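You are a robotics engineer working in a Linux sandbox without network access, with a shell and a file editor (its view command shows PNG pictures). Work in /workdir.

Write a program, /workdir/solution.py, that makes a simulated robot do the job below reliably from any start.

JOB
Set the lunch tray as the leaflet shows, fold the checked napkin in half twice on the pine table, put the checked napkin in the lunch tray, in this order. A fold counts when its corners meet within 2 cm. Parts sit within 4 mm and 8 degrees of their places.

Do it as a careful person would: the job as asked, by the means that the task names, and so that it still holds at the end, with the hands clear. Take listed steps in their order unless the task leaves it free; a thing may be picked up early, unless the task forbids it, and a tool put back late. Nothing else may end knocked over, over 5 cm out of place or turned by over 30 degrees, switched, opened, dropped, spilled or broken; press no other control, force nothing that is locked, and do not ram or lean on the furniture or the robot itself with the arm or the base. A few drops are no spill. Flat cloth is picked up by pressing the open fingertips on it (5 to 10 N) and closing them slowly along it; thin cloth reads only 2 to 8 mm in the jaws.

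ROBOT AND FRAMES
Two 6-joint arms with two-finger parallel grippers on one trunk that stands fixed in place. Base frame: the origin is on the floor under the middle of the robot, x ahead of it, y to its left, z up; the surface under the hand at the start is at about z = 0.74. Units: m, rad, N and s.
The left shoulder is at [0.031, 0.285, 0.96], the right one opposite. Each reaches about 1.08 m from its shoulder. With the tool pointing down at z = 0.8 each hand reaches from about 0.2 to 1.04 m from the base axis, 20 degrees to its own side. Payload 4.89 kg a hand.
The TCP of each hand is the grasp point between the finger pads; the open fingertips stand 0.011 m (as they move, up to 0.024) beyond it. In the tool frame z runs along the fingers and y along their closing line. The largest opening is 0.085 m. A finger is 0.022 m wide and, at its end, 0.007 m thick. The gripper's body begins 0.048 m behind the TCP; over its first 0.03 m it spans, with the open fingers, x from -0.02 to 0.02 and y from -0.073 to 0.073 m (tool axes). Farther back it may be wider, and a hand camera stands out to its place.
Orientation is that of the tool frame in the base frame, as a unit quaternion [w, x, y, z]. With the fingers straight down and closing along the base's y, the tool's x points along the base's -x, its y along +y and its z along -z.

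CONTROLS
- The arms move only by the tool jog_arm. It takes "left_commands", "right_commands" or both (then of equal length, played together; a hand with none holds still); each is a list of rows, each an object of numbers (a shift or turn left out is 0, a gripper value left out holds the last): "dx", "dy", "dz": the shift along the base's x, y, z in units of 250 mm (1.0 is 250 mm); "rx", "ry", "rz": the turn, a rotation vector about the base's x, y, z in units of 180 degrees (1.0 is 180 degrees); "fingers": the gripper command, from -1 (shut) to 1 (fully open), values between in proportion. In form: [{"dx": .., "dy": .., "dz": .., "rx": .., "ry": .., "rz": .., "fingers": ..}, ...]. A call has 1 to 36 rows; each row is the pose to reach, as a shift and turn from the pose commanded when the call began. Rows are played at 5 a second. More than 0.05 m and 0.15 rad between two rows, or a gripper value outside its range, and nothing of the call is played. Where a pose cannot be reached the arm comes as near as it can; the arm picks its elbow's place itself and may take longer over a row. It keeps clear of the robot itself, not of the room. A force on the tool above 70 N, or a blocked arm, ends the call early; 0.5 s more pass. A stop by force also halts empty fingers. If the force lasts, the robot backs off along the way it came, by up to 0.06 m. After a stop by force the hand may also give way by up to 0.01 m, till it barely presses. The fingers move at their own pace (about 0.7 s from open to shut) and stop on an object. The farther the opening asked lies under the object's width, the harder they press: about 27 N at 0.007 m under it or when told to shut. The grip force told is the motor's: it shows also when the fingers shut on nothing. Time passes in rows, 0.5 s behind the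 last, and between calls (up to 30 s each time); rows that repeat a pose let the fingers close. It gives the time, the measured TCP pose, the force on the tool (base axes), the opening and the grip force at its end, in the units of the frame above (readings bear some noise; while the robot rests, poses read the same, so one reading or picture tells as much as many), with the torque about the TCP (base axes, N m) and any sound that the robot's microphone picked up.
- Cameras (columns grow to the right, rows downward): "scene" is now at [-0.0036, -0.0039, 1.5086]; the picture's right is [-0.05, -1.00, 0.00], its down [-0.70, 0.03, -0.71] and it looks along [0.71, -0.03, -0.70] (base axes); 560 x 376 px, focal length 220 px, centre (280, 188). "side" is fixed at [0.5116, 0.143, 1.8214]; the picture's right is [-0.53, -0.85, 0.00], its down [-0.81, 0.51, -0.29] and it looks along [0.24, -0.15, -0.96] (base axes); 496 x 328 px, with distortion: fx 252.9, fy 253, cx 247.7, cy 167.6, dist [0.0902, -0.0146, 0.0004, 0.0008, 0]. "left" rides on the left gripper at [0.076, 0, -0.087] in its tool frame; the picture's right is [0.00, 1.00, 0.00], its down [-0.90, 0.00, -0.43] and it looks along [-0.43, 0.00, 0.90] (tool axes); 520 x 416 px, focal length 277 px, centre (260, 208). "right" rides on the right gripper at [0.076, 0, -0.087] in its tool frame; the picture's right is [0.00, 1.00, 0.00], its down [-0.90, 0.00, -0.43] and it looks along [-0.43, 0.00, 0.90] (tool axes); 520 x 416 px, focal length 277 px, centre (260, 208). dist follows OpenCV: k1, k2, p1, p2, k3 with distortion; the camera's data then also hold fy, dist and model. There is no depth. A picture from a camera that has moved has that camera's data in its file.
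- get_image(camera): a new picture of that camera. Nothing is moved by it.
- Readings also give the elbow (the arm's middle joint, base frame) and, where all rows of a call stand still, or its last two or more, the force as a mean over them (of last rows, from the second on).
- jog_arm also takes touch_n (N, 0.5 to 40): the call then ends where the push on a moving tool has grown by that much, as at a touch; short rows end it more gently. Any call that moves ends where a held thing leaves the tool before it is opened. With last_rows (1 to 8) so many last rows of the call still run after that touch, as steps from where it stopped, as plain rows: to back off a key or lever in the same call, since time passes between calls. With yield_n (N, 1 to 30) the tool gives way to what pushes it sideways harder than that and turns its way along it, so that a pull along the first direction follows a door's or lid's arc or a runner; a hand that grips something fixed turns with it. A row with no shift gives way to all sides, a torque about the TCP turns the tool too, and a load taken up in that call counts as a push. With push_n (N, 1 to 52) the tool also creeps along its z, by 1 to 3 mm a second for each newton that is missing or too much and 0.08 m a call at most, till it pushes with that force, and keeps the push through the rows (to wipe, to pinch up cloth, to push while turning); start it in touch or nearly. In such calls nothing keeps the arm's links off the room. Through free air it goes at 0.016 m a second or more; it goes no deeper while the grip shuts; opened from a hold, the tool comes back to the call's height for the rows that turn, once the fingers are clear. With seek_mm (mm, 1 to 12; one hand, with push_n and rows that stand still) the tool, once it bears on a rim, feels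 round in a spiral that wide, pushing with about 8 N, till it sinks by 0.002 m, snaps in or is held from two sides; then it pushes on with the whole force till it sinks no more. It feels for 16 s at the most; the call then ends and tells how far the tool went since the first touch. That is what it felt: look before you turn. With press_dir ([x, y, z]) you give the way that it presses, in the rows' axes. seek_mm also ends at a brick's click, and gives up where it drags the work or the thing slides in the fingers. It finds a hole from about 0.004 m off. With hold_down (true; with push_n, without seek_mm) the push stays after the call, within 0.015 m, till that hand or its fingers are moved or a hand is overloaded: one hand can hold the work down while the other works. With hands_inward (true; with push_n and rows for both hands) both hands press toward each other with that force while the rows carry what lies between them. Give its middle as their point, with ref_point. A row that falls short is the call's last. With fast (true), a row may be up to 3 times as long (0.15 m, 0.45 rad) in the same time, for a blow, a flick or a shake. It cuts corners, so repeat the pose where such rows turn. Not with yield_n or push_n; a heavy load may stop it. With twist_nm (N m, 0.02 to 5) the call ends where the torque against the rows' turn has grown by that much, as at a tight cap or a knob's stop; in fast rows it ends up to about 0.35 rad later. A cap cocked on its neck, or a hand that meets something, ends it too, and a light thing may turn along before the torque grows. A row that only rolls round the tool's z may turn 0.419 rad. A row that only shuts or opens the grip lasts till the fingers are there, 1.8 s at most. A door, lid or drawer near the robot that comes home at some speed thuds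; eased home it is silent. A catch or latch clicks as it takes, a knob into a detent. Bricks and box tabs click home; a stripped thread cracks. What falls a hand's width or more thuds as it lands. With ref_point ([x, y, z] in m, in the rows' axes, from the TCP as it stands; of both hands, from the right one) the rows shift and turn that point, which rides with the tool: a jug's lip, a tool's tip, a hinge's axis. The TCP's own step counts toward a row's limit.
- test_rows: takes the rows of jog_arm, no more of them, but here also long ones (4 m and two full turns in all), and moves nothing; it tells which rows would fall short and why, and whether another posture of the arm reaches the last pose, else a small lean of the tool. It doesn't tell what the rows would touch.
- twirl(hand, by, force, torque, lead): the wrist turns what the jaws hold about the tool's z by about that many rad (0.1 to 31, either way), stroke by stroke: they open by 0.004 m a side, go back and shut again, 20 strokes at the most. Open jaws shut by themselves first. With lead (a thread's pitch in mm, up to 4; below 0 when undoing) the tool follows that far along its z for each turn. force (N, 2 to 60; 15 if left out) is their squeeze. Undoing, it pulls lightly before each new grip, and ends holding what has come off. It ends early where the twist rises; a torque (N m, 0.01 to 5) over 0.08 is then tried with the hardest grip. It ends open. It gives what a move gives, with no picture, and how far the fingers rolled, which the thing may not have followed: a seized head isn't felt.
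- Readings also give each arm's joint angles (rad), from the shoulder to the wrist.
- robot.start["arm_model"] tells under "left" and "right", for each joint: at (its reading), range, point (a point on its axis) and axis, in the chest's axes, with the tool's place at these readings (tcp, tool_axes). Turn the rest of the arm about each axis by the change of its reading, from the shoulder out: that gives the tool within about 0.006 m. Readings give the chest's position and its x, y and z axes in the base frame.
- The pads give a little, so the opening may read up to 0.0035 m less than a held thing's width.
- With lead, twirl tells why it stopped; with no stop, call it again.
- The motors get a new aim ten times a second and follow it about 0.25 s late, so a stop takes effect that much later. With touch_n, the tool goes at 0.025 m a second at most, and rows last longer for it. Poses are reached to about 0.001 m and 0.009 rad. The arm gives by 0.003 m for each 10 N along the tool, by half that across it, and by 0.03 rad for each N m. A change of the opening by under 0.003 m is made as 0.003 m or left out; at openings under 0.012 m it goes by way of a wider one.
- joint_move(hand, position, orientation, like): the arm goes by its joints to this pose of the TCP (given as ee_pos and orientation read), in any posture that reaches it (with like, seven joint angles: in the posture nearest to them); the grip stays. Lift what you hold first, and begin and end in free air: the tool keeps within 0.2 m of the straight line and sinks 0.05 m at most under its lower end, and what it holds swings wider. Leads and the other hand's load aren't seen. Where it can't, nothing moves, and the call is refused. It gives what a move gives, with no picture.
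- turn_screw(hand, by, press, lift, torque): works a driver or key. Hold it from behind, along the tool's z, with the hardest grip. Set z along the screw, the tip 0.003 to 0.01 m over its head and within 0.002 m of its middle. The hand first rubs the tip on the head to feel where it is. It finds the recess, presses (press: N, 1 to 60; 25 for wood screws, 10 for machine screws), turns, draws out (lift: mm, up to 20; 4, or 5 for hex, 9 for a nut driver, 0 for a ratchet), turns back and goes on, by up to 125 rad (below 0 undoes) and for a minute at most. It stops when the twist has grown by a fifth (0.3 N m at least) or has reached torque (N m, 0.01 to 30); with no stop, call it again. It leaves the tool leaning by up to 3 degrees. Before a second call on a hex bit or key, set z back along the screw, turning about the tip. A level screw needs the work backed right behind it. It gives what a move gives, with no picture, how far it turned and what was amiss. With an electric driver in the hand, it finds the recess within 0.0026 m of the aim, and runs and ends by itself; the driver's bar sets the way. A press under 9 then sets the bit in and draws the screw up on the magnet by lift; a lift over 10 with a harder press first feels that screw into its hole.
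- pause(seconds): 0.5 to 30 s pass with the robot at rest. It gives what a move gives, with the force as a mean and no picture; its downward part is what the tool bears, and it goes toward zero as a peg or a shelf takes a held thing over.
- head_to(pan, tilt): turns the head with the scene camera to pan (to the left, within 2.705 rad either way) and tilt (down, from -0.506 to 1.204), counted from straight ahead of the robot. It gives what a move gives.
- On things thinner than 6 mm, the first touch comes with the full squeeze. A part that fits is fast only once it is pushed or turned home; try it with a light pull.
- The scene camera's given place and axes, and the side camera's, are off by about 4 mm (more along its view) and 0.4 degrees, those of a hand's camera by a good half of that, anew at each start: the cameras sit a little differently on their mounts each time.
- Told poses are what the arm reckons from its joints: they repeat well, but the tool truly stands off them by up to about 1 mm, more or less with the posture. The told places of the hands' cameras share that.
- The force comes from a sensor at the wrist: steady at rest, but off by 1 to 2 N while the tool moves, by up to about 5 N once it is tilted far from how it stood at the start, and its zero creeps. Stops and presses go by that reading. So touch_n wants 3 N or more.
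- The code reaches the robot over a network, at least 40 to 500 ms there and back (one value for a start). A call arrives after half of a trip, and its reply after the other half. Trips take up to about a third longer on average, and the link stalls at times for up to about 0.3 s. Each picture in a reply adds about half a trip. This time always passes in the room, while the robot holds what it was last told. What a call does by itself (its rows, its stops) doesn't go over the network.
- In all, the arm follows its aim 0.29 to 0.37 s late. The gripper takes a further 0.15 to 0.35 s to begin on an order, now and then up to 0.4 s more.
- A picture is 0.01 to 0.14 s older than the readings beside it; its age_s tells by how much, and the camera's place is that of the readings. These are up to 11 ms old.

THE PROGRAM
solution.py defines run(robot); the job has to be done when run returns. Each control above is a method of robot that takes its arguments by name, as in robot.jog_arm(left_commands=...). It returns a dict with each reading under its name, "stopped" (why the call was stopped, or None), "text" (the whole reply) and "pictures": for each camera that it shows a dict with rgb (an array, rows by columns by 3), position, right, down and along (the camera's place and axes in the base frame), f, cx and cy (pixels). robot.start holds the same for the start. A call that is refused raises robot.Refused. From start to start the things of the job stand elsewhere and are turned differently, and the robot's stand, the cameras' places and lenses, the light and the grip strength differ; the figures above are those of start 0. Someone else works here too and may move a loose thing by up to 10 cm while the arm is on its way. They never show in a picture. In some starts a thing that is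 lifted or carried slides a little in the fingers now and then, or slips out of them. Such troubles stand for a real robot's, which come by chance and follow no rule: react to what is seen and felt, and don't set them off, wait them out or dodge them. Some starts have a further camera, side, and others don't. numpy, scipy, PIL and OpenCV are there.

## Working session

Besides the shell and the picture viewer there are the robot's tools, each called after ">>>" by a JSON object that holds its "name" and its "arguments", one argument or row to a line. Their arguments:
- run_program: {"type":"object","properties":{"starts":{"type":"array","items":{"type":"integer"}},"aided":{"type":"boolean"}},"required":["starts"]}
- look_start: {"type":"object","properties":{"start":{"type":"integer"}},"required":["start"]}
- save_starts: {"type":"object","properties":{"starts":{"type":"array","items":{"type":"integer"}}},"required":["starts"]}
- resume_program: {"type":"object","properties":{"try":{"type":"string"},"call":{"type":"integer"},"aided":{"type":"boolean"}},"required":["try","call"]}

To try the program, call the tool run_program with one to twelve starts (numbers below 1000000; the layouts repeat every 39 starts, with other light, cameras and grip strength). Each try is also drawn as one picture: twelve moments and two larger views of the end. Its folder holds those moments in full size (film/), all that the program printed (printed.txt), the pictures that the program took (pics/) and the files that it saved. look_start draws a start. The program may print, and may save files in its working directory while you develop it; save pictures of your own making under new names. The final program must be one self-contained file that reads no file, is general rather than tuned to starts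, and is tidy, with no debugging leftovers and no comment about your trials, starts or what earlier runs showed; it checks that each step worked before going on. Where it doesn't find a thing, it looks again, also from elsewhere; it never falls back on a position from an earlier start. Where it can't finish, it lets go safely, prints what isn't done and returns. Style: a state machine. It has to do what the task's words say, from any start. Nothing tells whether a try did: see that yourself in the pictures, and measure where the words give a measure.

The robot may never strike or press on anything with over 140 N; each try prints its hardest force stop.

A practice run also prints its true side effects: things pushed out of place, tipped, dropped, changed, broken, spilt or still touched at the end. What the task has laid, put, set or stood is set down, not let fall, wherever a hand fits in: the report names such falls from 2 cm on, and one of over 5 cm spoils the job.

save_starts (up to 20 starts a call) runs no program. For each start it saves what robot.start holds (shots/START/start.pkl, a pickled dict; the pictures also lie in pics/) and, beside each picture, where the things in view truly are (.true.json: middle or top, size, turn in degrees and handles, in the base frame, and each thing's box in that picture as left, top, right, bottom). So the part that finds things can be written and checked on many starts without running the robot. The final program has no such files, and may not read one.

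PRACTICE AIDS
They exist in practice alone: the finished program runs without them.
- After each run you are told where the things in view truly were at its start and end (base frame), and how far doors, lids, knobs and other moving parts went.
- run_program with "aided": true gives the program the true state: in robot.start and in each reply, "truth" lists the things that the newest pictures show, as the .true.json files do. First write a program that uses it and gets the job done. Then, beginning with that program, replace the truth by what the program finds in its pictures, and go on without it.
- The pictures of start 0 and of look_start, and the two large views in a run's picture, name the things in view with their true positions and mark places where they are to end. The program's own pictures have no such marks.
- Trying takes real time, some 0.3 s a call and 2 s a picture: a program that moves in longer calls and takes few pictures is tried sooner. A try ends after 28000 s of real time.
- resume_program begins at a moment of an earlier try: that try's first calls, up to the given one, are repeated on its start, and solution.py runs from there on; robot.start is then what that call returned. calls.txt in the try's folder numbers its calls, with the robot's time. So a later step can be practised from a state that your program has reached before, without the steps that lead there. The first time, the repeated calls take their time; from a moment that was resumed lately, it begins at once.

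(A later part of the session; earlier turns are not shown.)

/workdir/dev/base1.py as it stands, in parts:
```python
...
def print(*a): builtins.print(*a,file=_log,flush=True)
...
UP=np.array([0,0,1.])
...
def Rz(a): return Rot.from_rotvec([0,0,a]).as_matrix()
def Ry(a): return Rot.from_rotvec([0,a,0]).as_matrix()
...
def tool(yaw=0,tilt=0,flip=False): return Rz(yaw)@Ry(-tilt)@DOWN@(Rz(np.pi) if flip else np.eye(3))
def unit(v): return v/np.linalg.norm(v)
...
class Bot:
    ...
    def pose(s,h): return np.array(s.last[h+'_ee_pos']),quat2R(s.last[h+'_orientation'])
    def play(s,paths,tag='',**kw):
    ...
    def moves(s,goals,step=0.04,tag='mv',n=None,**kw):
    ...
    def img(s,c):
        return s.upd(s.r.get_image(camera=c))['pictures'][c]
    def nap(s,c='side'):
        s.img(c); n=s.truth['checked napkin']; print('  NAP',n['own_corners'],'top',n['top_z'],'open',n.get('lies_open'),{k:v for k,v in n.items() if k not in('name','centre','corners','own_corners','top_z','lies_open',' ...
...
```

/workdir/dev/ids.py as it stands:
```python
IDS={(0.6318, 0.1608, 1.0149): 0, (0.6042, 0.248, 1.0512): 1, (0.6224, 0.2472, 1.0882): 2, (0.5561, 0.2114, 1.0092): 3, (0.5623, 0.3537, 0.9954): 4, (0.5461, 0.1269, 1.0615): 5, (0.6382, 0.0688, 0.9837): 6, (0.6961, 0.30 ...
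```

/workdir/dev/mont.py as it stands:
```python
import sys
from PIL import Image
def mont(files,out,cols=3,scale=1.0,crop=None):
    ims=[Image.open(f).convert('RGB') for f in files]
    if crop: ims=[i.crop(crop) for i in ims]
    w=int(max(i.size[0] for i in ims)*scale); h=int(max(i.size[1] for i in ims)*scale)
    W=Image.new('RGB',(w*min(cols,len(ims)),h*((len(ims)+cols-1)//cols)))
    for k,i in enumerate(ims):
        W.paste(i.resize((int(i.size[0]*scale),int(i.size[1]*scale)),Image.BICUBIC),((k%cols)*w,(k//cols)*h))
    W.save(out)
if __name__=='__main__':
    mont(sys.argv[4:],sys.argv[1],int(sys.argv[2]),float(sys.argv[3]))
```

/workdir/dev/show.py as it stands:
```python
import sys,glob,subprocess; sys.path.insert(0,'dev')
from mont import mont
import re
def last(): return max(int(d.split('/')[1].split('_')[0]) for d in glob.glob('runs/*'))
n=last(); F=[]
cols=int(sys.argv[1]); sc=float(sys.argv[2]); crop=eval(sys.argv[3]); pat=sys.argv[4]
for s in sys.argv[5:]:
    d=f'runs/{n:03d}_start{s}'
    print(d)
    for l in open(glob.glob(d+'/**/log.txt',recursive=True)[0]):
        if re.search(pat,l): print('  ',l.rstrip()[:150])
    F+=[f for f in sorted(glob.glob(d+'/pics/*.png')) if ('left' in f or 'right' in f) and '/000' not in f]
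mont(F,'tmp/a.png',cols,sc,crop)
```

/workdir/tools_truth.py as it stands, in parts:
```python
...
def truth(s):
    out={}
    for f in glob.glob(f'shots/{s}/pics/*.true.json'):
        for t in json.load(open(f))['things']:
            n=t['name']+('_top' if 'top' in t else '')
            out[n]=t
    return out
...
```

>>> {"name": "run_program", "arguments": {
  "starts": [18,23,24,25,38,2],
  "aided": true
}}

```text
start 18: the program ran to its end; ended at 48 s after 35 calls; force stops 0; side effects: none; picture: runs/011_start18/film.png
truly, at the start (base frame, m): olive jar middle [0.589, -0.348, 0.766], turned 166.0 degrees; tiramisu jar middle [0.544, -0.04, 0.771], turned 24.0 degrees; small glass middle [0.588, -0.421, 0.777], turned -95.0 degrees; lemonade bottle middle [0.789, -0.385, 0.809], turned 47.0 degrees; salt cellar middle [0.706, -0.325, 0.768], turned 158.0 degrees; pepper pot middle [0.531, -0.266, 0.768], turned -74.0 degrees; checked napkin middle [0.695, 0.271, 0.74], its own corners [[0.544, 0.453, 0.741], [0.517, 0.131, 0.741], [0.838, 0.097, 0.741], [0.865, 0.419, 0.741]], 100% lying open; pine table top [0.842, 0.08, 0.74], turned -90.0 degrees; lunch tray top [0.713, -0.123, 0.746], turned -90.0 degrees; lunch tray middle [0.744, -0.145, 0.754], turned -90.0 degrees
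truly, at the end (base frame, m): olive jar middle [0.589, -0.348, 0.766], turned 166.0 degrees; tiramisu jar middle [0.544, -0.04, 0.771], turned 24.0 degrees; small glass middle [0.588, -0.421, 0.777], turned -95.0 degrees; lemonade bottle middle [0.789, -0.385, 0.809], turned 47.0 degrees; salt cellar middle [0.706, -0.325, 0.768], turned 158.0 degrees; pepper pot middle [0.531, -0.266, 0.768], turned -74.0 degrees; checked napkin middle [0.617, 0.358, 0.755], its own corners [[0.678, 0.313, 0.742], [0.623, 0.244, 0.746], [0.661, 0.307, 0.742], [0.671, 0.389, 0.741]], 25% lying open; pine table top [0.842, 0.08, 0.74], turned -90.0 degrees; lunch tray top [0.713, -0.123, 0.746], turned -90.0 degrees; lunch tray middle [0.744, -0.145, 0.754], turned -90.0 degrees

start 23: the program ran to its end; ended at 64 s after 35 calls; force stops 0; side effects: none; picture: runs/011_start23/film.png
truly, at the start (base frame, m): olive jar middle [0.603, -0.427, 0.766], turned -148.0 degrees; tiramisu jar middle [0.547, -0.054, 0.771], turned 22.0 degrees; small glass middle [0.655, -0.333, 0.777], turned -47.0 degrees; lemonade bottle middle [0.728, -0.435, 0.809], turned -79.0 degrees; salt cellar middle [0.855, -0.348, 0.768], turned -61.0 degrees; pepper pot middle [0.561, -0.247, 0.768], turned 19.0 degrees; checked napkin middle [0.7, 0.26, 0.74], its own corners [[0.514, 0.406, 0.741], [0.554, 0.086, 0.741], [0.875, 0.119, 0.741], [0.835, 0.44, 0.741]], 100% lying open; pine table top [0.842, 0.08, 0.74], turned -90.0 degrees; lunch tray top [0.713, -0.123, 0.746], turned -90.0 degrees; lunch tray middle [0.744, -0.145, 0.754], turned -90.0 degrees
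truly, at the end (base frame, m): olive jar middle [0.603, -0.427, 0.766], turned -148.0 degrees; tiramisu jar middle [0.547, -0.054, 0.771], turned 22.0 degrees; small glass middle [0.655, -0.333, 0.777], turned -47.0 degrees; lemonade bottle middle [0.728, -0.435, 0.809], turned -79.0 degrees; salt cellar middle [0.855, -0.348, 0.768], turned -61.0 degrees; pepper pot middle [0.561, -0.247, 0.768], turned 19.0 degrees; checked napkin middle [0.583, 0.354, 0.75], its own corners [[0.656, 0.321, 0.741], [0.667, 0.292, 0.741], [0.681, 0.287, 0.741], [0.647, 0.334, 0.741]], 26% lying open; pine table top [0.842, 0.08, 0.74], turned -90.0 degrees; lunch tray top [0.713, -0.123, 0.746], turned -90.0 degrees; lunch tray middle [0.744, -0.145, 0.754], turned -90.0 degrees

start 24: the program ran to its end; ended at 51 s after 35 calls; force stops 0; side effects: none; picture: runs/011_start24/film.png
truly, at the start (base frame, m): olive jar middle [0.54, -0.182, 0.766], turned 23.0 degrees; tiramisu jar middle [0.544, -0.001, 0.771], turned -44.0 degrees; small glass middle [0.655, -0.274, 0.777], turned -80.0 degrees; lemonade bottle middle [0.764, -0.302, 0.809], turned -69.0 degrees; salt cellar middle [0.544, -0.076, 0.768], turned 98.0 degrees; pepper pot middle [0.544, -0.273, 0.768], turned 139.0 degrees; checked napkin middle [0.724, 0.273, 0.74], its own corners [[0.548, 0.429, 0.741], [0.569, 0.107, 0.741], [0.891, 0.122, 0.741], [0.87, 0.444, 0.741]], 100% lying open; pine table top [0.842, 0.13, 0.74], turned -90.0 degrees; lunch tray top [0.713, -0.073, 0.746], turned -90.0 degrees; lunch tray middle [0.744, -0.095, 0.754], turned -90.0 degrees
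truly, at the end (base frame, m): olive jar middle [0.54, -0.182, 0.766], turned 23.0 degrees; tiramisu jar middle [0.548, 0.04, 0.771], turned -45.0 degrees; small glass middle [0.655, -0.274, 0.777], turned -80.0 degrees; lemonade bottle middle [0.764, -0.302, 0.809], turned -69.0 degrees; salt cellar middle [0.544, -0.076, 0.768], turned 98.0 degrees; pepper pot middle [0.544, -0.273, 0.768], turned 139.0 degrees; checked napkin middle [0.613, 0.342, 0.752], its own corners [[0.611, 0.445, 0.741], [0.734, 0.22, 0.741], [0.687, 0.278, 0.741], [0.652, 0.332, 0.741]], 26% lying open; pine table top [0.842, 0.13, 0.74], turned -90.0 degrees; lunch tray top [0.713, -0.073, 0.746], turned -90.0 degrees; lunch tray middle [0.744, -0.095, 0.754], turned -90.0 degrees

start 25: the program crashed; ended at 15 s after 11 calls; force stops 0; side effects: none; picture: runs/011_start25/film.png
truly, at the start (base frame, m): olive jar middle [0.599, -0.348, 0.766], turned -88.0 degrees; tiramisu jar middle [0.508, -0.046, 0.771], turned -168.0 degrees; small glass middle [0.555, -0.198, 0.777], turned 147.0 degrees; lemonade bottle middle [0.789, -0.288, 0.809], turned -147.0 degrees; salt cellar middle [0.784, -0.381, 0.768], turned -44.0 degrees; pepper pot middle [0.556, 0.031, 0.768], turned -38.0 degrees; checked napkin middle [0.701, 0.268, 0.74], its own corners [[0.56, 0.458, 0.741], [0.515, 0.138, 0.741], [0.834, 0.086, 0.741], [0.879, 0.406, 0.741]], 100% lying open; pine table top [0.842, 0.13, 0.74], turned -90.0 degrees; lunch tray top [0.713, -0.073, 0.746], turned -90.0 degrees; lunch tray middle [0.744, -0.095, 0.754], turned -90.0 degrees
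truly, at the end (base frame, m): olive jar middle [0.599, -0.348, 0.766], turned -88.0 degrees; tiramisu jar middle [0.508, -0.046, 0.771], turned -168.0 degrees; small glass middle [0.555, -0.198, 0.777], turned 147.0 degrees; lemonade bottle middle [0.789, -0.288, 0.809], turned -147.0 degrees; salt cellar middle [0.784, -0.381, 0.768], turned -44.0 degrees; pepper pot middle [0.556, 0.031, 0.768], turned -38.0 degrees; checked napkin middle [0.7, 0.268, 0.741], its own corners [[0.562, 0.456, 0.741], [0.517, 0.141, 0.741], [0.829, 0.088, 0.741], [0.877, 0.403, 0.741]], 100% lying open; pine table top [0.842, 0.13, 0.74], turned -90.0 degrees; lunch tray top [0.713, -0.073, 0.746], turned -90.0 degrees; leaflet middle [1.062, 0.166, 0.873], turned -97.0 degrees; lunch tray middle [0.744, -0.095, 0.754], turned -90.0 degrees
Traceback (most recent call last):
  File "solution.py", line 95, in run
    liftlay(b,H,-ex)
    ~~~~~~~^^^^^^^^^
  File "solution.py", line 79, in liftlay
    b.play({h:[(P[h][0]+p,P[h][1],0) for p in pts] for h in H},'lay'); b.nap()
    ~~~~~~^^^^^^^^^^^^^^^^^^^^^^^^^^^^^^^^^^^^^^^^^^^^^^^^^^^^^^^^^^^
  File "solution.py", line 36, in play
    rep=s.upd(s.r.jog_arm(**cm,**kw))
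              ~~~~~~~~~~~^^^^^^^^^^^
Refused: row 1 steps farther than a row can; nothing moved

start 38: the program ran to its end; ended at 50 s after 35 calls; force stops 0; side effects: none; picture: runs/011_start38/film.png
truly, at the start (base frame, m): olive jar middle [0.531, -0.045, 0.766], turned 7.0 degrees; tiramisu jar middle [0.559, 0.077, 0.771], turned 177.0 degrees; small glass middle [0.57, -0.246, 0.777], turned -81.0 degrees; lemonade bottle middle [0.57, -0.33, 0.809], turned 121.0 degrees; salt cellar middle [0.686, -0.229, 0.768], turned -56.0 degrees; pepper pot middle [0.525, -0.126, 0.768], turned 15.0 degrees; checked napkin middle [0.69, 0.309, 0.74], its own corners [[0.517, 0.469, 0.741], [0.53, 0.147, 0.741], [0.853, 0.154, 0.741], [0.839, 0.477, 0.741]], 100% lying open; pine table top [0.842, 0.18, 0.74], turned -90.0 degrees; lunch tray top [0.713, -0.023, 0.746], turned -90.0 degrees; lunch tray middle [0.744, -0.045, 0.754], turned -90.0 degrees
truly, at the end (base frame, m): olive jar middle [0.531, -0.045, 0.766], turned 7.0 degrees; tiramisu jar middle [0.559, 0.077, 0.771], turned 177.0 degrees; small glass middle [0.57, -0.246, 0.777], turned -81.0 degrees; lemonade bottle middle [0.57, -0.33, 0.809], turned 121.0 degrees; salt cellar middle [0.686, -0.229, 0.768], turned -56.0 degrees; pepper pot middle [0.525, -0.126, 0.768], turned 15.0 degrees; checked napkin middle [0.624, 0.434, 0.751], its own corners [[0.713, 0.498, 0.741], [0.584, 0.402, 0.741], [0.65, 0.266, 0.741], [0.66, 0.46, 0.74]], 33% lying open; pine table top [0.842, 0.18, 0.74], turned -90.0 degrees; lunch tray top [0.713, -0.023, 0.746], turned -90.0 degrees; lunch tray middle [0.744, -0.045, 0.754], turned -90.0 degrees

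start 2: the program ran to its end; ended at 58 s after 35 calls; force stops 0; side effects: none; picture: runs/011_start2/film.png
truly, at the start (base frame, m): olive jar middle [0.555, -0.007, 0.766], turned 163.0 degrees; tiramisu jar middle [0.675, -0.296, 0.771], turned -157.0 degrees; small glass middle [0.881, -0.418, 0.777], turned -56.0 degrees; lemonade bottle middle [0.637, -0.374, 0.809], turned 116.0 degrees; salt cellar middle [0.753, -0.314, 0.768], turned -166.0 degrees; pepper pot middle [0.531, -0.127, 0.768], turned -122.0 degrees; checked napkin middle [0.737, 0.284, 0.74], its own corners [[0.6, 0.477, 0.741], [0.549, 0.157, 0.741], [0.866, 0.1, 0.741], [0.918, 0.419, 0.741]], 100% lying open; pine table top [0.842, 0.13, 0.74], turned -90.0 degrees; lunch tray top [0.713, -0.073, 0.746], turned -90.0 degrees; lunch tray middle [0.744, -0.095, 0.754], turned -90.0 degrees
truly, at the end (base frame, m): olive jar middle [0.555, -0.007, 0.766], turned 163.0 degrees; tiramisu jar middle [0.675, -0.296, 0.771], turned -157.0 degrees; small glass middle [0.881, -0.418, 0.777], turned -56.0 degrees; lemonade bottle middle [0.637, -0.374, 0.809], turned 116.0 degrees; salt cellar middle [0.753, -0.314, 0.768], turned -166.0 degrees; pepper pot middle [0.531, -0.127, 0.768], turned -122.0 degrees; checked napkin middle [0.661, 0.456, 0.751], its own corners [[0.619, 0.488, 0.741], [0.616, 0.296, 0.741], [0.768, 0.405, 0.741], [0.673, 0.506, 0.74]], 35% lying open; pine table top [0.842, 0.13, 0.74], turned -90.0 degrees; lunch tray top [0.713, -0.073, 0.746], turned -90.0 degrees; lunch tray middle [0.744, -0.095, 0.754], turned -90.0 degrees
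```

```bash
cd /workdir && python3 dev/show.py 6 0.6 None "RESULT|pinch" 18 23 24 38 2; grep NAP runs/011_start18/log.txt | cut -c1-160;  grep NAP runs/011_start24/log.txt | cut -c1-160
```

```text
runs/011_start18
   pinch l [0.6919 0.2754 0.7696] -> [0.692, 0.275, 0.7655] None t 9.4 F [-0.6, -0.6, 7.0] gap 0.0015 27.0 wall 23.7
   RESULT1 0 0.035 [-60.   8.   0.] [-49.  47.  -1.]
   pinch l [0.5953 0.2761 0.773 ] -> [0.596, 0.2761, 0.7668] None t 35.6 F [-1.3, 1.3, 7.3] gap 0.0087 15.0 wall 66.4
   RESULT2 0.035 [[17.0, 6.0, 0.0], [-38.0, -63.0, 4.0], [0.0, 0.0, 0.0], [10.0, 82.0, -1.0]]
runs/011_start23
   pinch l [0.6846 0.3617 0.7704] -> [0.6854, 0.3619, 0.7656] None t 16.8 F [0.9, -0.1, 8.0] gap 0.0017 44.0 wall 58.9
   pinch r [0.7051 0.1631 0.7706] -> [0.7053, 0.1633, 0.7653] None t 16.8 F [0.8, -0.6, 6.8] gap 0.0017 43.9 wall 58.9
   RESULT1 0.1 0.035 [ 2.  1. -1.] [-11.  -1.   0.]
   pinch l [0.5963 0.2529 0.7731] -> [0.5964, 0.2525, 0.7657] None t 47.4 F [-2.1, -0.3, 8.1] gap 0.0024 16.1 wall 50.5
   RESULT2 0.05 [[-25.0, 34.0, 0.0], [-14.0, 5.0, 0.0], [0.0, 0.0, 0.0], [-34.0, 47.0, 0.0]]
runs/011_start24
   pinch l [0.7133 0.4103 0.7708] -> [0.7137, 0.4105, 0.7661] None t 14.9 F [0.6, -0.2, 5.6] gap 0.0018 44.7 wall 53.1
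   pinch r [0.7258 0.141  0.7701] -> [0.7271, 0.1416, 0.7648] None t 14.9 F [0.0, -0.6, 8.5] gap 0.0018 44.8 wall 53.1
   RESULT1 0.135 0.035 [-8.  4.  0.] [-2.  7. -1.]
   pinch l [0.6203 0.272  0.7731] -> [0.6205, 0.2724, 0.7671] None t 37.5 F [1.6, -0.1, 7.2] gap 0.0032 44.6 wall 33.1
   RESULT2 0.025 [[-76.0, 167.0, 0.0], [47.0, -58.0, 0.0], [0.0, 0.0, 0.0], [-35.0, 54.0, 0.0]]
runs/011_start38
   pinch l [0.6849 0.3127 0.7697] -> [0.6849, 0.312, 0.7653] None t 9.2 F [0.3, 0.1, 6.2] gap 0.002 24.0 wall 21.7
   RESULT1 0 0.05 [ 2. 25.  0.] [-143.   39.   -1.]
   pinch l [0.5865 0.3547 0.7731] -> [0.5867, 0.355, 0.7665] None t 36.2 F [0.4, 0.4, 6.8] gap 0.0085 3.1 wall 72.4
   RESULT2 0.05 [[63.0, 232.0, 0.0], [-66.0, 136.0, 0.0], [0.0, 0.0, 0.0], [10.0, 194.0, -1.0]]
runs/011_start2
   pinch l [0.7571 0.4212 0.7698] -> [0.7579, 0.4211, 0.7653] None t 14.9 F [0.5, 0.3, 6.3] gap 0.0017 12.5 wall 52.6
   pinch r [0.7098 0.1552 0.7701] -> [0.7098, 0.1555, 0.7653] None t 14.9 F [-0.1, 0.1, 6.9] gap 0.0 1.6 wall 52.6
   RESULT1 0.135 0.025 [-17.  51.   9.] [-278.   37.    0.]
   pinch l [0.6438 0.3906 0.7729] -> [0.6448, 0.3903, 0.7658] None t 43.7 F [-1.7, -0.5, 7.5] gap 0.0031 3.0 wall 53.1
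   RESULT2 0.035 [[-149.0, 83.0, 0.0], [-152.0, -109.0, 0.0], [0.0, 0.0, 0.0], [-95.0, 101.0, -1.0]]
  NAP [[0.544, 0.453, 0.741], [0.517, 0.131, 0.741], [0.838, 0.097, 0.741], [0.865, 0.419, 0.741]] top 0.743 open 1.0 {}
  NAP [[0.571, 0.453, 0.741], [0.526, 0.142, 0.741], [0.831, 0.101, 0.741], [0.853, 0.418, 0.741]] top 0.769 open 0.92 {}
  NAP [[0.666, 0.348, 0.741], [0.658, 0.209, 0.741], [0.732, 0.168, 0.741], [0.725, 0.367, 0.741]] top 0.917 open 0.19 {}
  NAP [[0.655, 0.352, 0.741], [0.64, 0.208, 0.74], [0.689, 0.165, 0.741], [0.715, 0.342, 0.741]] top 0.791 open 0.27 {}
  NAP [[0.655, 0.352, 0.741], [0.64, 0.208, 0.74], [0.689, 0.161, 0.741], [0.715, 0.344, 0.741]] top 0.789 open 0.28 {}
  NAP [[0.655, 0.352, 0.741], [0.64, 0.208, 0.74], [0.689, 0.161, 0.741], [0.715, 0.344, 0.741]] top 0.789 open 0.28 {}
  NAP [[0.673, 0.331, 0.741], [0.635, 0.208, 0.74], [0.686, 0.174, 0.741], [0.717, 0.318, 0.746]] top 0.804 open 0.24 {}
  NAP [[0.677, 0.314, 0.741], [0.639, 0.218, 0.741], [0.65, 0.299, 0.757], [0.663, 0.305, 0.802]] top 0.935 open 0.13 {}
  NAP [[0.678, 0.313, 0.742], [0.623, 0.245, 0.748], [0.659, 0.305, 0.742], [0.671, 0.388, 0.74]] top 0.796 open 0.23 {}
  NAP [[0.678, 0.313, 0.742], [0.623, 0.244, 0.746], [0.661, 0.307, 0.742], [0.671, 0.389, 0.741]] top 0.797 open 0.25 {}
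  NAP [[0.678, 0.313, 0.742], [0.623, 0.244, 0.746], [0.661, 0.307, 0.742], [0.671, 0.389, 0.741]] top 0.797 open 0.25 {}
  NAP [[0.548, 0.429, 0.741], [0.569, 0.107, 0.741], [0.891, 0.122, 0.741], [0.87, 0.444, 0.741]] top 0.743 open 1.0 {}
  NAP [[0.566, 0.431, 0.741], [0.586, 0.108, 0.741], [0.875, 0.121, 0.741], [0.853, 0.444, 0.741]] top 0.753 open 0.92 {}
  NAP [[0.7, 0.441, 0.762], [0.724, 0.118, 0.758], [0.732, 0.114, 0.759], [0.721, 0.434, 0.765]] top 0.919 open 0.08 {}
  NAP [[0.685, 0.44, 0.741], [0.709, 0.12, 0.741], [0.711, 0.113, 0.742], [0.692, 0.436, 0.741]] top 0.764 open 0.5 {}
  NAP [[0.684, 0.44, 0.741], [0.709, 0.12, 0.741], [0.711, 0.113, 0.742], [0.692, 0.436, 0.741]] top 0.754 open 0.54 {}
  NAP [[0.684, 0.44, 0.741], [0.709, 0.12, 0.741], [0.711, 0.113, 0.742], [0.692, 0.436, 0.741]] top 0.754 open 0.54 {}
  NAP [[0.681, 0.437, 0.741], [0.708, 0.125, 0.741], [0.718, 0.128, 0.741], [0.687, 0.413, 0.741]] top 0.77 open 0.49 {}
  NAP [[0.608, 0.437, 0.741], [0.671, 0.127, 0.741], [0.693, 0.255, 0.749], [0.652, 0.304, 0.757]] top 0.918 open 0.21 {}
  NAP [[0.611, 0.444, 0.74], [0.732, 0.223, 0.741], [0.685, 0.28, 0.741], [0.652, 0.334, 0.741]] top 0.781 open 0.25 {}
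  NAP [[0.611, 0.445, 0.741], [0.734, 0.22, 0.741], [0.687, 0.278, 0.741], [0.652, 0.332, 0.741]] top 0.78 open 0.26 {}
  NAP [[0.611, 0.445, 0.741], [0.734, 0.22, 0.741], [0.687, 0.278, 0.741], [0.652, 0.332, 0.741]] top 0.78 open 0.26 {}
```

View /workdir/tmp/a.png

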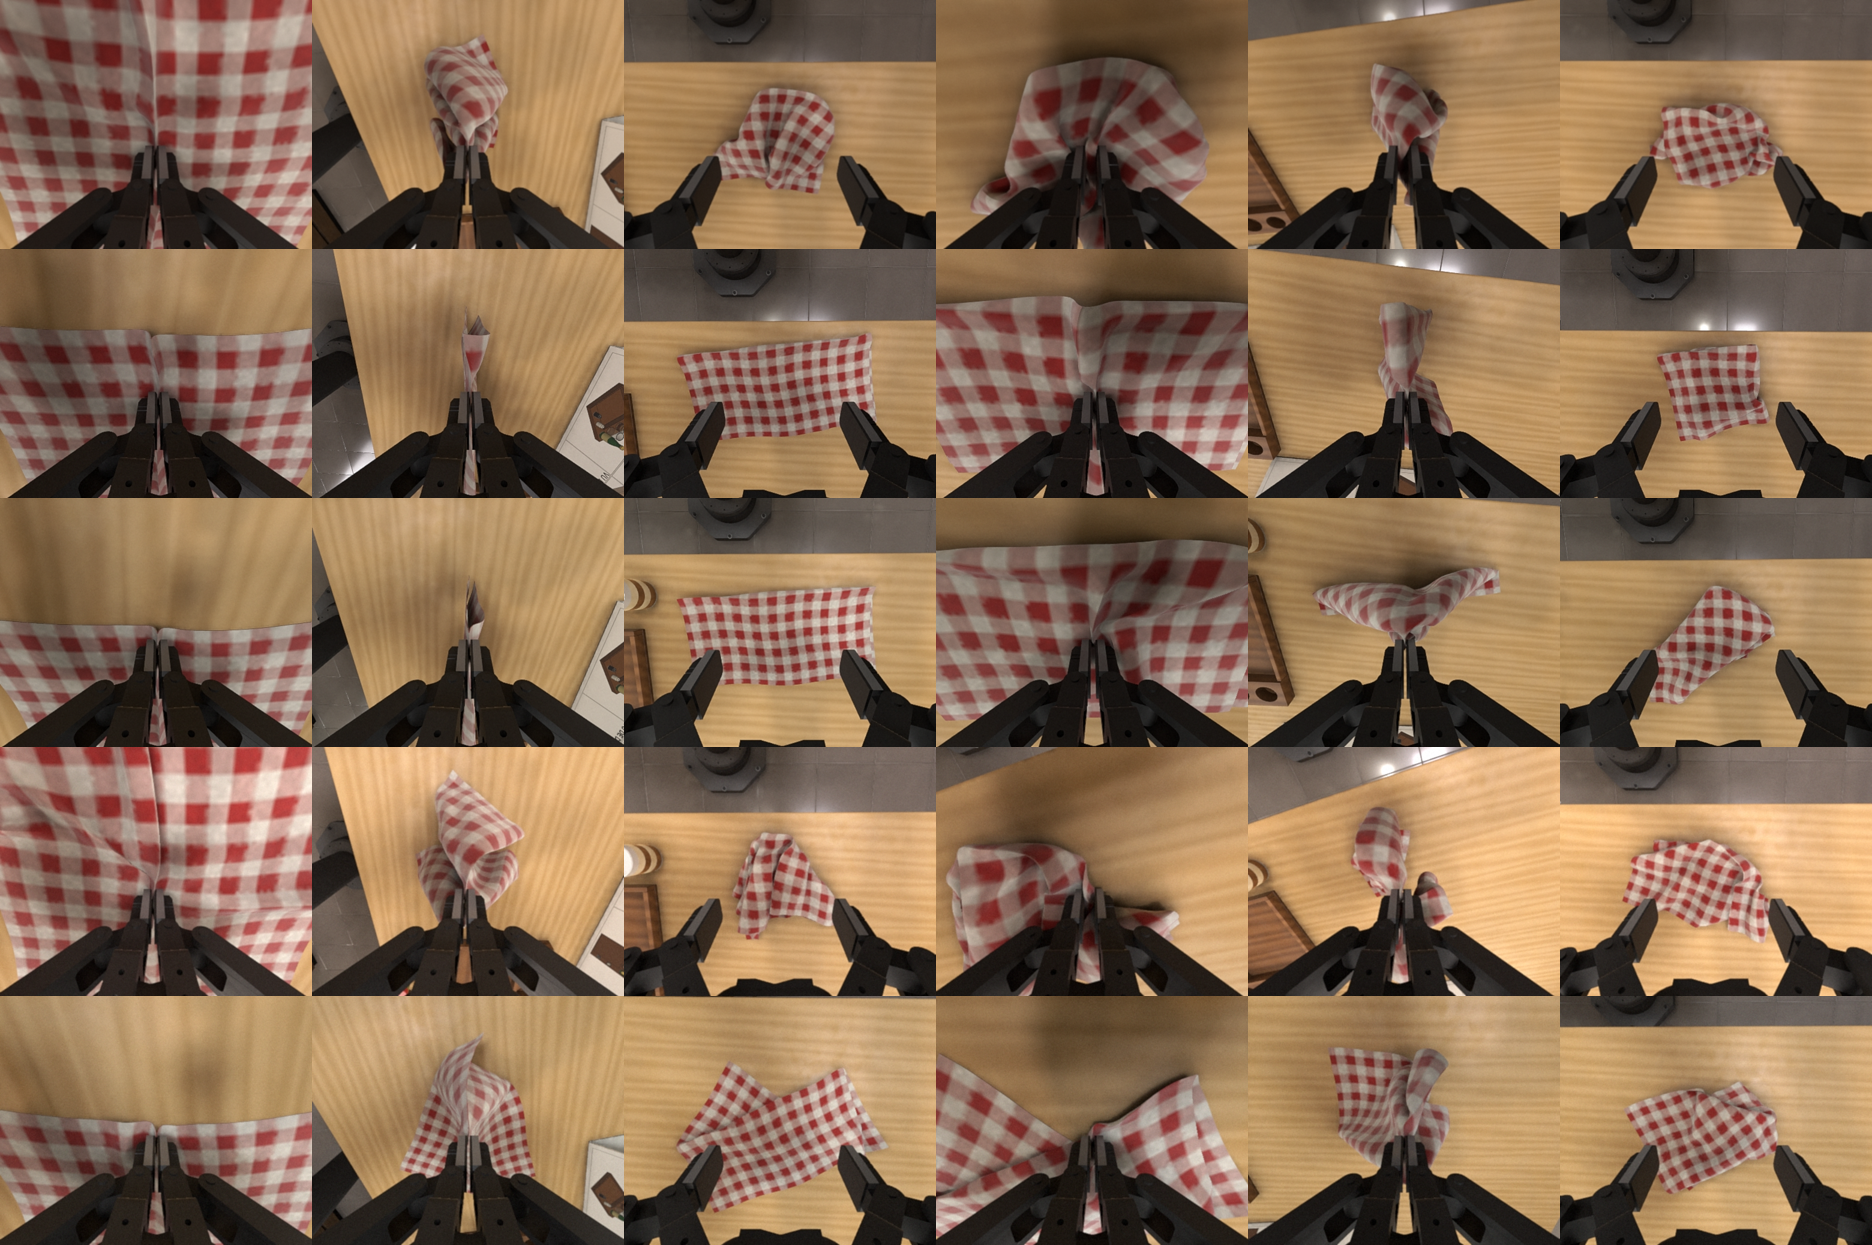

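```bash
cd /workdir && cat > dev/exp8.py <<'EOF'
def rows(b,h,goal):
    p0,R0=b.pose(h); out=[]
    for p,R in goal:
        row=dict(zip(('dx','dy','dz'),map(float,(p-p0)/0.25))); row.update(zip(('rx','ry','rz'),map(float,Rot.from_matrix(R@R0.T).as_rotvec()/np.pi))); out.append(row)
    return out
def run(robot):
    b=Bot(robot)
    first=True
    for c in ([0.68,0.12,0.95],[0.78,-0.1,0.95]):
      c=np.array(c)
      for ang,tl in ((0,0),(0,0.1),(0.5,0),(-0.5,0),(-1.0,0),(-1.57,0),(-1.57,0.15)):
        ey=Rz(ang)@[0,1,0]
        R={'left':tool(ang-np.pi/2,tl),'right':tool(ang+np.pi/2,tl)}
        b.moves({'left':(c+0.16*ey,R['left'],0.05),'right':(c-0.16*ey,R['right'],0.05)})
        ws=np.arange(0.15,0.029,-0.005)
        r=robot.test_rows(left_commands=rows(b,'left',[(c+w*ey,R['left']) for w in ws]),right_commands=rows(b,'right',[(c-w*ey,R['right']) for w in ws]))
        if first: print({k:v for k,v in r.items()}); first=False
        print('TEST',c,ang,tl,r['text'][:400])
        b.play({h:[(c+s*w*ey,R[h],0.05) for w in ws] for h,s in(('left',1),('right',-1))},'near')
        print('DIST',c,ang,tl,np.linalg.norm(b.pose('left')[0]-b.pose('right')[0]).round(3),b.last['left_joint angles'],b.last['right_joint angles'])
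        if ang in (0,-1.57) and tl==0: b.img('scene'); b.img('side')
        b.moves({'left':(c+0.16*ey,R['left'],0.05),'right':(c-0.16*ey,R['right'],0.05)})
EOF
cat dev/base1.py dev/ids.py dev/exp8.py > solution.py
```

```text
(no output)
```

>>> {"name": "run_program", "arguments": {
  "starts": [0],
  "aided": true
}}

```text
start 0: the program crashed; ended at 99 s after 53 calls; force stops 0; side effects: none; picture: runs/012_start0/film.png
truly, at the start (base frame, m): olive jar middle [0.708, -0.302, 0.766], turned -108.0 degrees; tiramisu jar middle [0.801, -0.424, 0.771], turned -95.0 degrees; small glass middle [0.858, -0.503, 0.777], turned -84.0 degrees; lemonade bottle middle [0.932, -0.455, 0.809], turned 72.0 degrees; salt cellar middle [0.689, -0.113, 0.768], turned 22.0 degrees; pepper pot middle [0.69, -0.42, 0.768], turned -117.0 degrees; checked napkin middle [0.838, 0.133, 0.74], its own corners [[0.683, 0.311, 0.741], [0.663, -0.012, 0.741], [0.985, -0.039, 0.741], [1.005, 0.284, 0.741]], 100% lying open; pine table top [0.992, -0.02, 0.74], turned -90.0 degrees; lunch tray top [0.863, -0.223, 0.746], turned -90.0 degrees; lunch tray middle [0.894, -0.245, 0.754], turned -90.0 degrees
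truly, at the end (base frame, m): olive jar middle [0.708, -0.302, 0.766], turned -108.0 degrees; tiramisu jar middle [0.801, -0.424, 0.771], turned -95.0 degrees; small glass middle [0.858, -0.503, 0.777], turned -84.0 degrees; lemonade bottle middle [0.932, -0.455, 0.809], turned 72.0 degrees; salt cellar middle [0.689, -0.113, 0.768], turned 22.0 degrees; pepper pot middle [0.69, -0.42, 0.768], turned -117.0 degrees; checked napkin middle [0.838, 0.133, 0.74], its own corners [[0.683, 0.311, 0.741], [0.663, -0.012, 0.741], [0.985, -0.039, 0.741], [1.005, 0.284, 0.741]], 100% lying open; pine table top [0.992, -0.02, 0.74], turned -90.0 degrees; lunch tray top [0.863, -0.223, 0.746], turned -90.0 degrees; lunch tray middle [0.894, -0.245, 0.754], turned -90.0 degrees; leaflet middle [1.18, 0.09, 0.873], turned -92.0 degrees
Traceback (most recent call last):
  File "solution.py", line 79, in run
    b.play({h:[(c+s*w*ey,R[h],0.05) for w in ws] for h,s in(('left',1),('right',-1))},'near')
    ~~~~~~^^^^^^^^^^^^^^^^^^^^^^^^^^^^^^^^^^^^^^^^^^^^^^^^^^^^^^^^^^^^^^^^^^^^^^^^^^^^^^^^^^^
  File "solution.py", line 36, in play
    rep=s.upd(s.r.jog_arm(**cm,**kw))
              ~~~~~~~~~~~^^^^^^^^^^^
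Refused: row 1 steps farther than a row can; nothing moved
```

```bash
cd /workdir && grep -v "^mv\|^near" runs/012_start0/log.txt | cut -c1-600
```

```text
{'stopped': None, 'text': 'every row is in reach', 'every row is in reach': '', 'truth': [{'name': 'olive jar', 'centre': [0.708, -0.302, 0.766], 'size': [0.041, 0.041, 0.052], 'yaw': -108.0, 'tilt': 0, 'foot_top_z': [0.74, 0.792]}, {'name': 'tiramisu jar', 'centre': [0.801, -0.424, 0.771], 'size': [0.047, 0.047, 0.062], 'yaw': -95.0, 'tilt': 0, 'foot_top_z': [0.74, 0.802]}, {'name': 'small glass', 'centre': [0.858, -0.503, 0.777], 'size': [0.052, 0.052, 0.075], 'yaw': -84.0, 'tilt': 0, 'foot_top_z': [0.74, 0.815]}, {'name': 'lemonade bottle', 'centre': [0.932, -0.455, 0.809], 'size': [0.048, 
TEST [0.68 0.12 0.95] 0 0 every row is in reach
DIST [0.68 0.12 0.95] 0 0 0.1 [0.166, 0.464, 0.0, 1.499, 1.976, 1.531, -1.4] [0.485, 0.754, 0.0, 1.025, 1.796, 1.529, -1.087]
TEST [0.68 0.12 0.95] 0 0.1 every row is in reach
DIST [0.68 0.12 0.95] 0 0.1 0.076 [0.14, 0.456, 0.0, 1.52, 1.997, 1.408, -1.421] [0.464, 0.726, 0.0, 1.096, 1.904, 1.421, -1.107]
TEST [0.68 0.12 0.95] 0.5 0 left hand would fall short: row 23 (row 23: the arm would meet the other arm; short by 0.003 m and 0.0 rad; another posture of the arm reaches the last pose)
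DIST [0.68 0.12 0.95] 0.5 0 0.097 [0.183, 0.408, 0.0, 1.588, 2.035, 1.531, -0.888] [0.478, 0.824, 0.0, 0.894, 1.724, 1.52, -1.59]
TEST [0.68 0.12 0.95] -0.5 0 left hand would fall short: row 23 (row 23: the arm would meet the other arm; short by 0.005 m and 0.0 rad; another posture of the arm reaches the last pose)
DIST [0.68 0.12 0.95] -0.5 0 0.097 [0.162, 0.522, 0.0, 1.401, 1.911, 1.522, -1.906] [0.515, 0.712, 0.0, 1.101, 1.855, 1.545, -0.555]
TEST [0.68 0.12 0.95] -1.0 0 left hand would fall short: row 20 (row 20: the arm would meet the other arm; short by 0.005 m and 0.0 rad; another posture of the arm reaches the last pose)
DIST [0.68 0.12 0.95] -1.0 0 0.115 [0.192, 0.588, 0.0, 1.295, 1.887, 1.569, -2.375] [0.55, 0.705, 0.0, 1.101, 1.806, 1.567, -0.019]
TEST [0.68 0.12 0.95] -1.57 0 every row is in reach
DIST [0.68 0.12 0.95] -1.57 0 0.204 [0.222, 0.74, 0.0, 1.037, 1.78, 1.569, -2.922] [0.623, 0.653, 0.0, 1.19, 1.845, 1.564, 0.623]
TEST [0.68 0.12 0.95] -1.57 0.15 left hand would fall short: row 19 (row 19: the arm would meet the other arm; short by 0.004 m and 0.0 rad; another posture of the arm reaches the last pose)
DIST [0.68 0.12 0.95] -1.57 0.15 0.124 [0.22, 0.73, 0.0, 1.028, 1.614, 1.534, -2.916] [0.621, 0.677, 0.0, 1.19, 1.991, 1.658, 0.616]
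TEST [ 0.78 -0.1   0.95] 0 0 every row is in reach
DIST [ 0.78 -0.1   0.95] 0 0 0.1 [0.414, 0.983, 0.0, 0.604, 1.604, 1.543, -1.159] [0.171, 0.705, 0.0, 1.101, 1.808, 1.534, -1.396]
TEST [ 0.78 -0.1   0.95] 0 0.1 every row is in reach
DIST [ 0.78 -0.1   0.95] 0 0.1 0.077 [0.391, 0.948, 0.0, 0.689, 1.703, 1.421, -1.176] [0.147, 0.689, 0.0, 1.143, 1.859, 1.412, -1.419]
TEST [ 0.78 -0.1   0.95] 0.5 0 left hand would fall short: row 23 (row 23: the arm would meet the other arm; short by 0.004 m and 0.0 rad; another posture of the arm reaches the last pose)
DIST [ 0.78 -0.1   0.95] 0.5 0 0.096 [0.433, 0.899, 0.0, 0.768, 1.712, 1.543, -0.646] [0.171, 0.777, 0.0, 0.97, 1.728, 1.518, -1.89]
TEST [ 0.78 -0.1   0.95] -0.5 0 left hand would fall short: row 23 (row 23: the arm would meet the other arm; short by 0.003 m and 0.0 rad; another posture of the arm reaches the last pose)
DIST [ 0.78 -0.1   0.95] -0.5 0 0.097 [0.401, 1.133, 0.0, 0.307, 1.435, 1.524, -1.665] [0.19, 0.648, 0.0, 1.206, 1.885, 1.536, -0.881]
TEST [ 0.78 -0.1   0.95] -1.0 0 left hand would fall short: row 1, 2, 3, 4, 5, 6, 7, 8, 9, 10, 11, 12, 13, 14, 15, 16, 17, 18, 19, 20, 21, 22, 23, 24, 25 (row 1: joint 3 at its end (1 is at the shoulder); short by 0.059 m and 0.384 rad; no clear posture reaches the last pose from here; it does with the tool turned by [-0.105, -0.506, 0.0] rad about the base axes)
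right hand would fall short: row 24 (row 24: the arm would meet th
```

```bash
cd /workdir && cat > dev/exp9.py <<'EOF'
def dense(pts,step):
    out=[]
    for a,b in zip(pts[:-1],pts[1:]):
        n=int(np.ceil(np.linalg.norm(b-a)/step))
        out+=[a+(b-a)*(i+1)/n for i in range(n)]
    return out
H=('left','right'); SG={'left':1,'right':-1}
def axes(a): return Rz(a)@[1,0,0],Rz(a)@[0,1,0]
def pair(c,a,w,h,g,tilt=0):
    # fingertip centre c (x,y), height h above table
    ex,ey=axes(a); out={}
    for k in H:
        R=Rz(a)@Ry(-tilt)@tool(-SG[k]*np.pi/2)
        out[k]=(np.array([c[0],c[1],0.74+h])+SG[k]*w*ey-0.024*R[:,2],R,g)
    return out
def seq(b,L,tag,**kw): return b.play({k:[q[k] for q in L] for k in H},tag,**kw)
def pinch(b,c,a,w,gap,push=7,h=0.006,n=7,sh=0):
    ex,ey=axes(a)
    b.moves(pair(c,a,w,0.10,gap)); b.moves(pair(c,a,w,h,gap))
    seq(b,[pair(c,a,w,h,gap)]*3+[pair(c+sh*ex*min(1,(i+1)/n),a,w,h,gap*max(0,1-(i+1)/n)) for i in range(n+1)],'pinch',push_n=push,press_dir=[0,0,-1])
def carry(b,c0,a0,c1,a1,w,d,lift=0.18,L=0.16,floor=0,gap=0.025):
    # spine ends at c1, free edges at c1-d*L*ex
    ex,ey=axes(a1)
    seq(b,[pair(c0,a0,w,lift*(i+1)/10,0) for i in range(10)],'lift'); b.nap(); b.img('left')
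    cm=c1-d*L*ex
    n=int(max(3,abs(a1-a0)/0.08,np.linalg.norm(cm-c0)/0.02))
    seq(b,[pair(c0+(cm-c0)*(i+1)/n,a0+(a1-a0)*(i+1)/n,w,lift,0) for i in range(n)],'turn'); b.nap()
    pts=dense([np.array([0,lift]),np.array([0.03,L-0.03+floor]),np.array([L,0.01+floor])],0.015)
    seq(b,[pair(cm+d*s*ex,a1,w,h,0) for s,h in pts],'lay'); b.nap()
    b.moves({h:(None,None,gap) for h in H},n=3)
    b.moves({h:(b.pose(h)[0]+0.08*UP,None,None) for h in H},step=0.015)
def look(b):
    C=b.nap(); c=np.array(b.truth['checked napkin']['centre'])
    b.moves({'right':([0.55,-0.35,1.0],tool(),None)})
    b.moves({'left':([c[0]-0.05,c[1],0.95],tool(0,-0.15),0.085)})
    b.img('left'); C=b.nap()
    b.moves({'left':([0.65,0.35,0.95],tool(-np.pi/2),0.085)})
    return C
def run(robot):
    b=Bot(robot)
    sid=IDS[tuple(robot.start['left_ee_pos'])]
    w1,gap2,gap3,ins3=CFG[sid]
    C=b.nap(); tb=np.array(b.truth['pine table_top']['top']); xe=tb[0]-0.355; yt=tb[1]-0.095
    ex=unit(C[3]-C[0]+C[2]-C[1]); a=np.arctan2(ex[1],ex[0]); c=(C[0]+C[1])/2+0.045*ex
    b.moves(pair(c,a,0.125,0.10,0.02)); b.moves(pair(c,a,0.125,0.006,0.02))
    c1=np.array([xe+0.025,yt+0.19,0.74]); n=12
    seq(b,[pair(c,a,0.125,0.006,0.02)]*3+[pair(c+(c1-c)*(i+1)/n,a*(1-(i+1)/n),0.125,0.006,0.02) for i in range(n)],'drag',push_n=3,press_dir=[0,0,-1])
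    b.moves({h:(b.pose(h)[0]+0.05*UP,None,None) for h in H},step=0.015)
    C=look(b)
    c=C.mean(0); ex=unit(C[3]-C[0]+C[2]-C[1]); a=np.arctan2(ex[1],ex[0])
    pinch(b,c,a,w1,0.035)
    a1=-1.3; ex,ey=axes(a1); mid=np.array([xe+0.17,yt+0.135,0.74])
    carry(b,c,a,mid+0.08*ex,a1,w1,1)
    C=look(b)
    print('RESULT1',w1,(C[0]-C[3])*1000,(C[1]-C[2])*1000)
    ex=unit(C[0]+C[3]-C[1]-C[2]); ey=np.cross(UP,ex); a=np.arctan2(ex[1],ex[0])
    c=C.mean(0)-0.08*ey
    pinch(b,c,a,0.055,gap2,h=0.012)
    sp=np.array([xe+0.06,yt+0.12,0.74])
    carry(b,c,a,sp,0,0.055,-1)
    C=look(b)
    print('RESULT2',gap2,((C-C[2])*1000).round().tolist())
    c=np.array([C[:,0].mean()-0.155+ins3-gap3/2,C[:,1].mean()-0.08,0.74])
    pinch(b,c,0,0.055,gap3,h=0.012,sh=gap3/2); c=c+[gap3/2,0,0]
    g=np.array([tb[0]-0.129,tb[1]-0.203,0.74])
    carry(b,c,0,g-[0.075,0,0],0,0.055,-1,lift=0.22,floor=0.008,gap=0.018)
    C=b.nap(); b.img('left'); b.img('right')
    print('RESULT3',gap3,ins3,((C-C[2])*1000).round().tolist(),((np.array(b.truth['checked napkin']['centre'])-g)*1000).round())
CFG={18:(0.125,0.05,0.04,0.025),4:(0.125,0.04,0.04,0.015),12:(0.125,0.06,0.05,0.035),30:(0.125,0.05,0.04,0.02)}
EOF
cat dev/base1.py dev/ids.py dev/exp9.py > solution.py
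```

```text
(no output)
```

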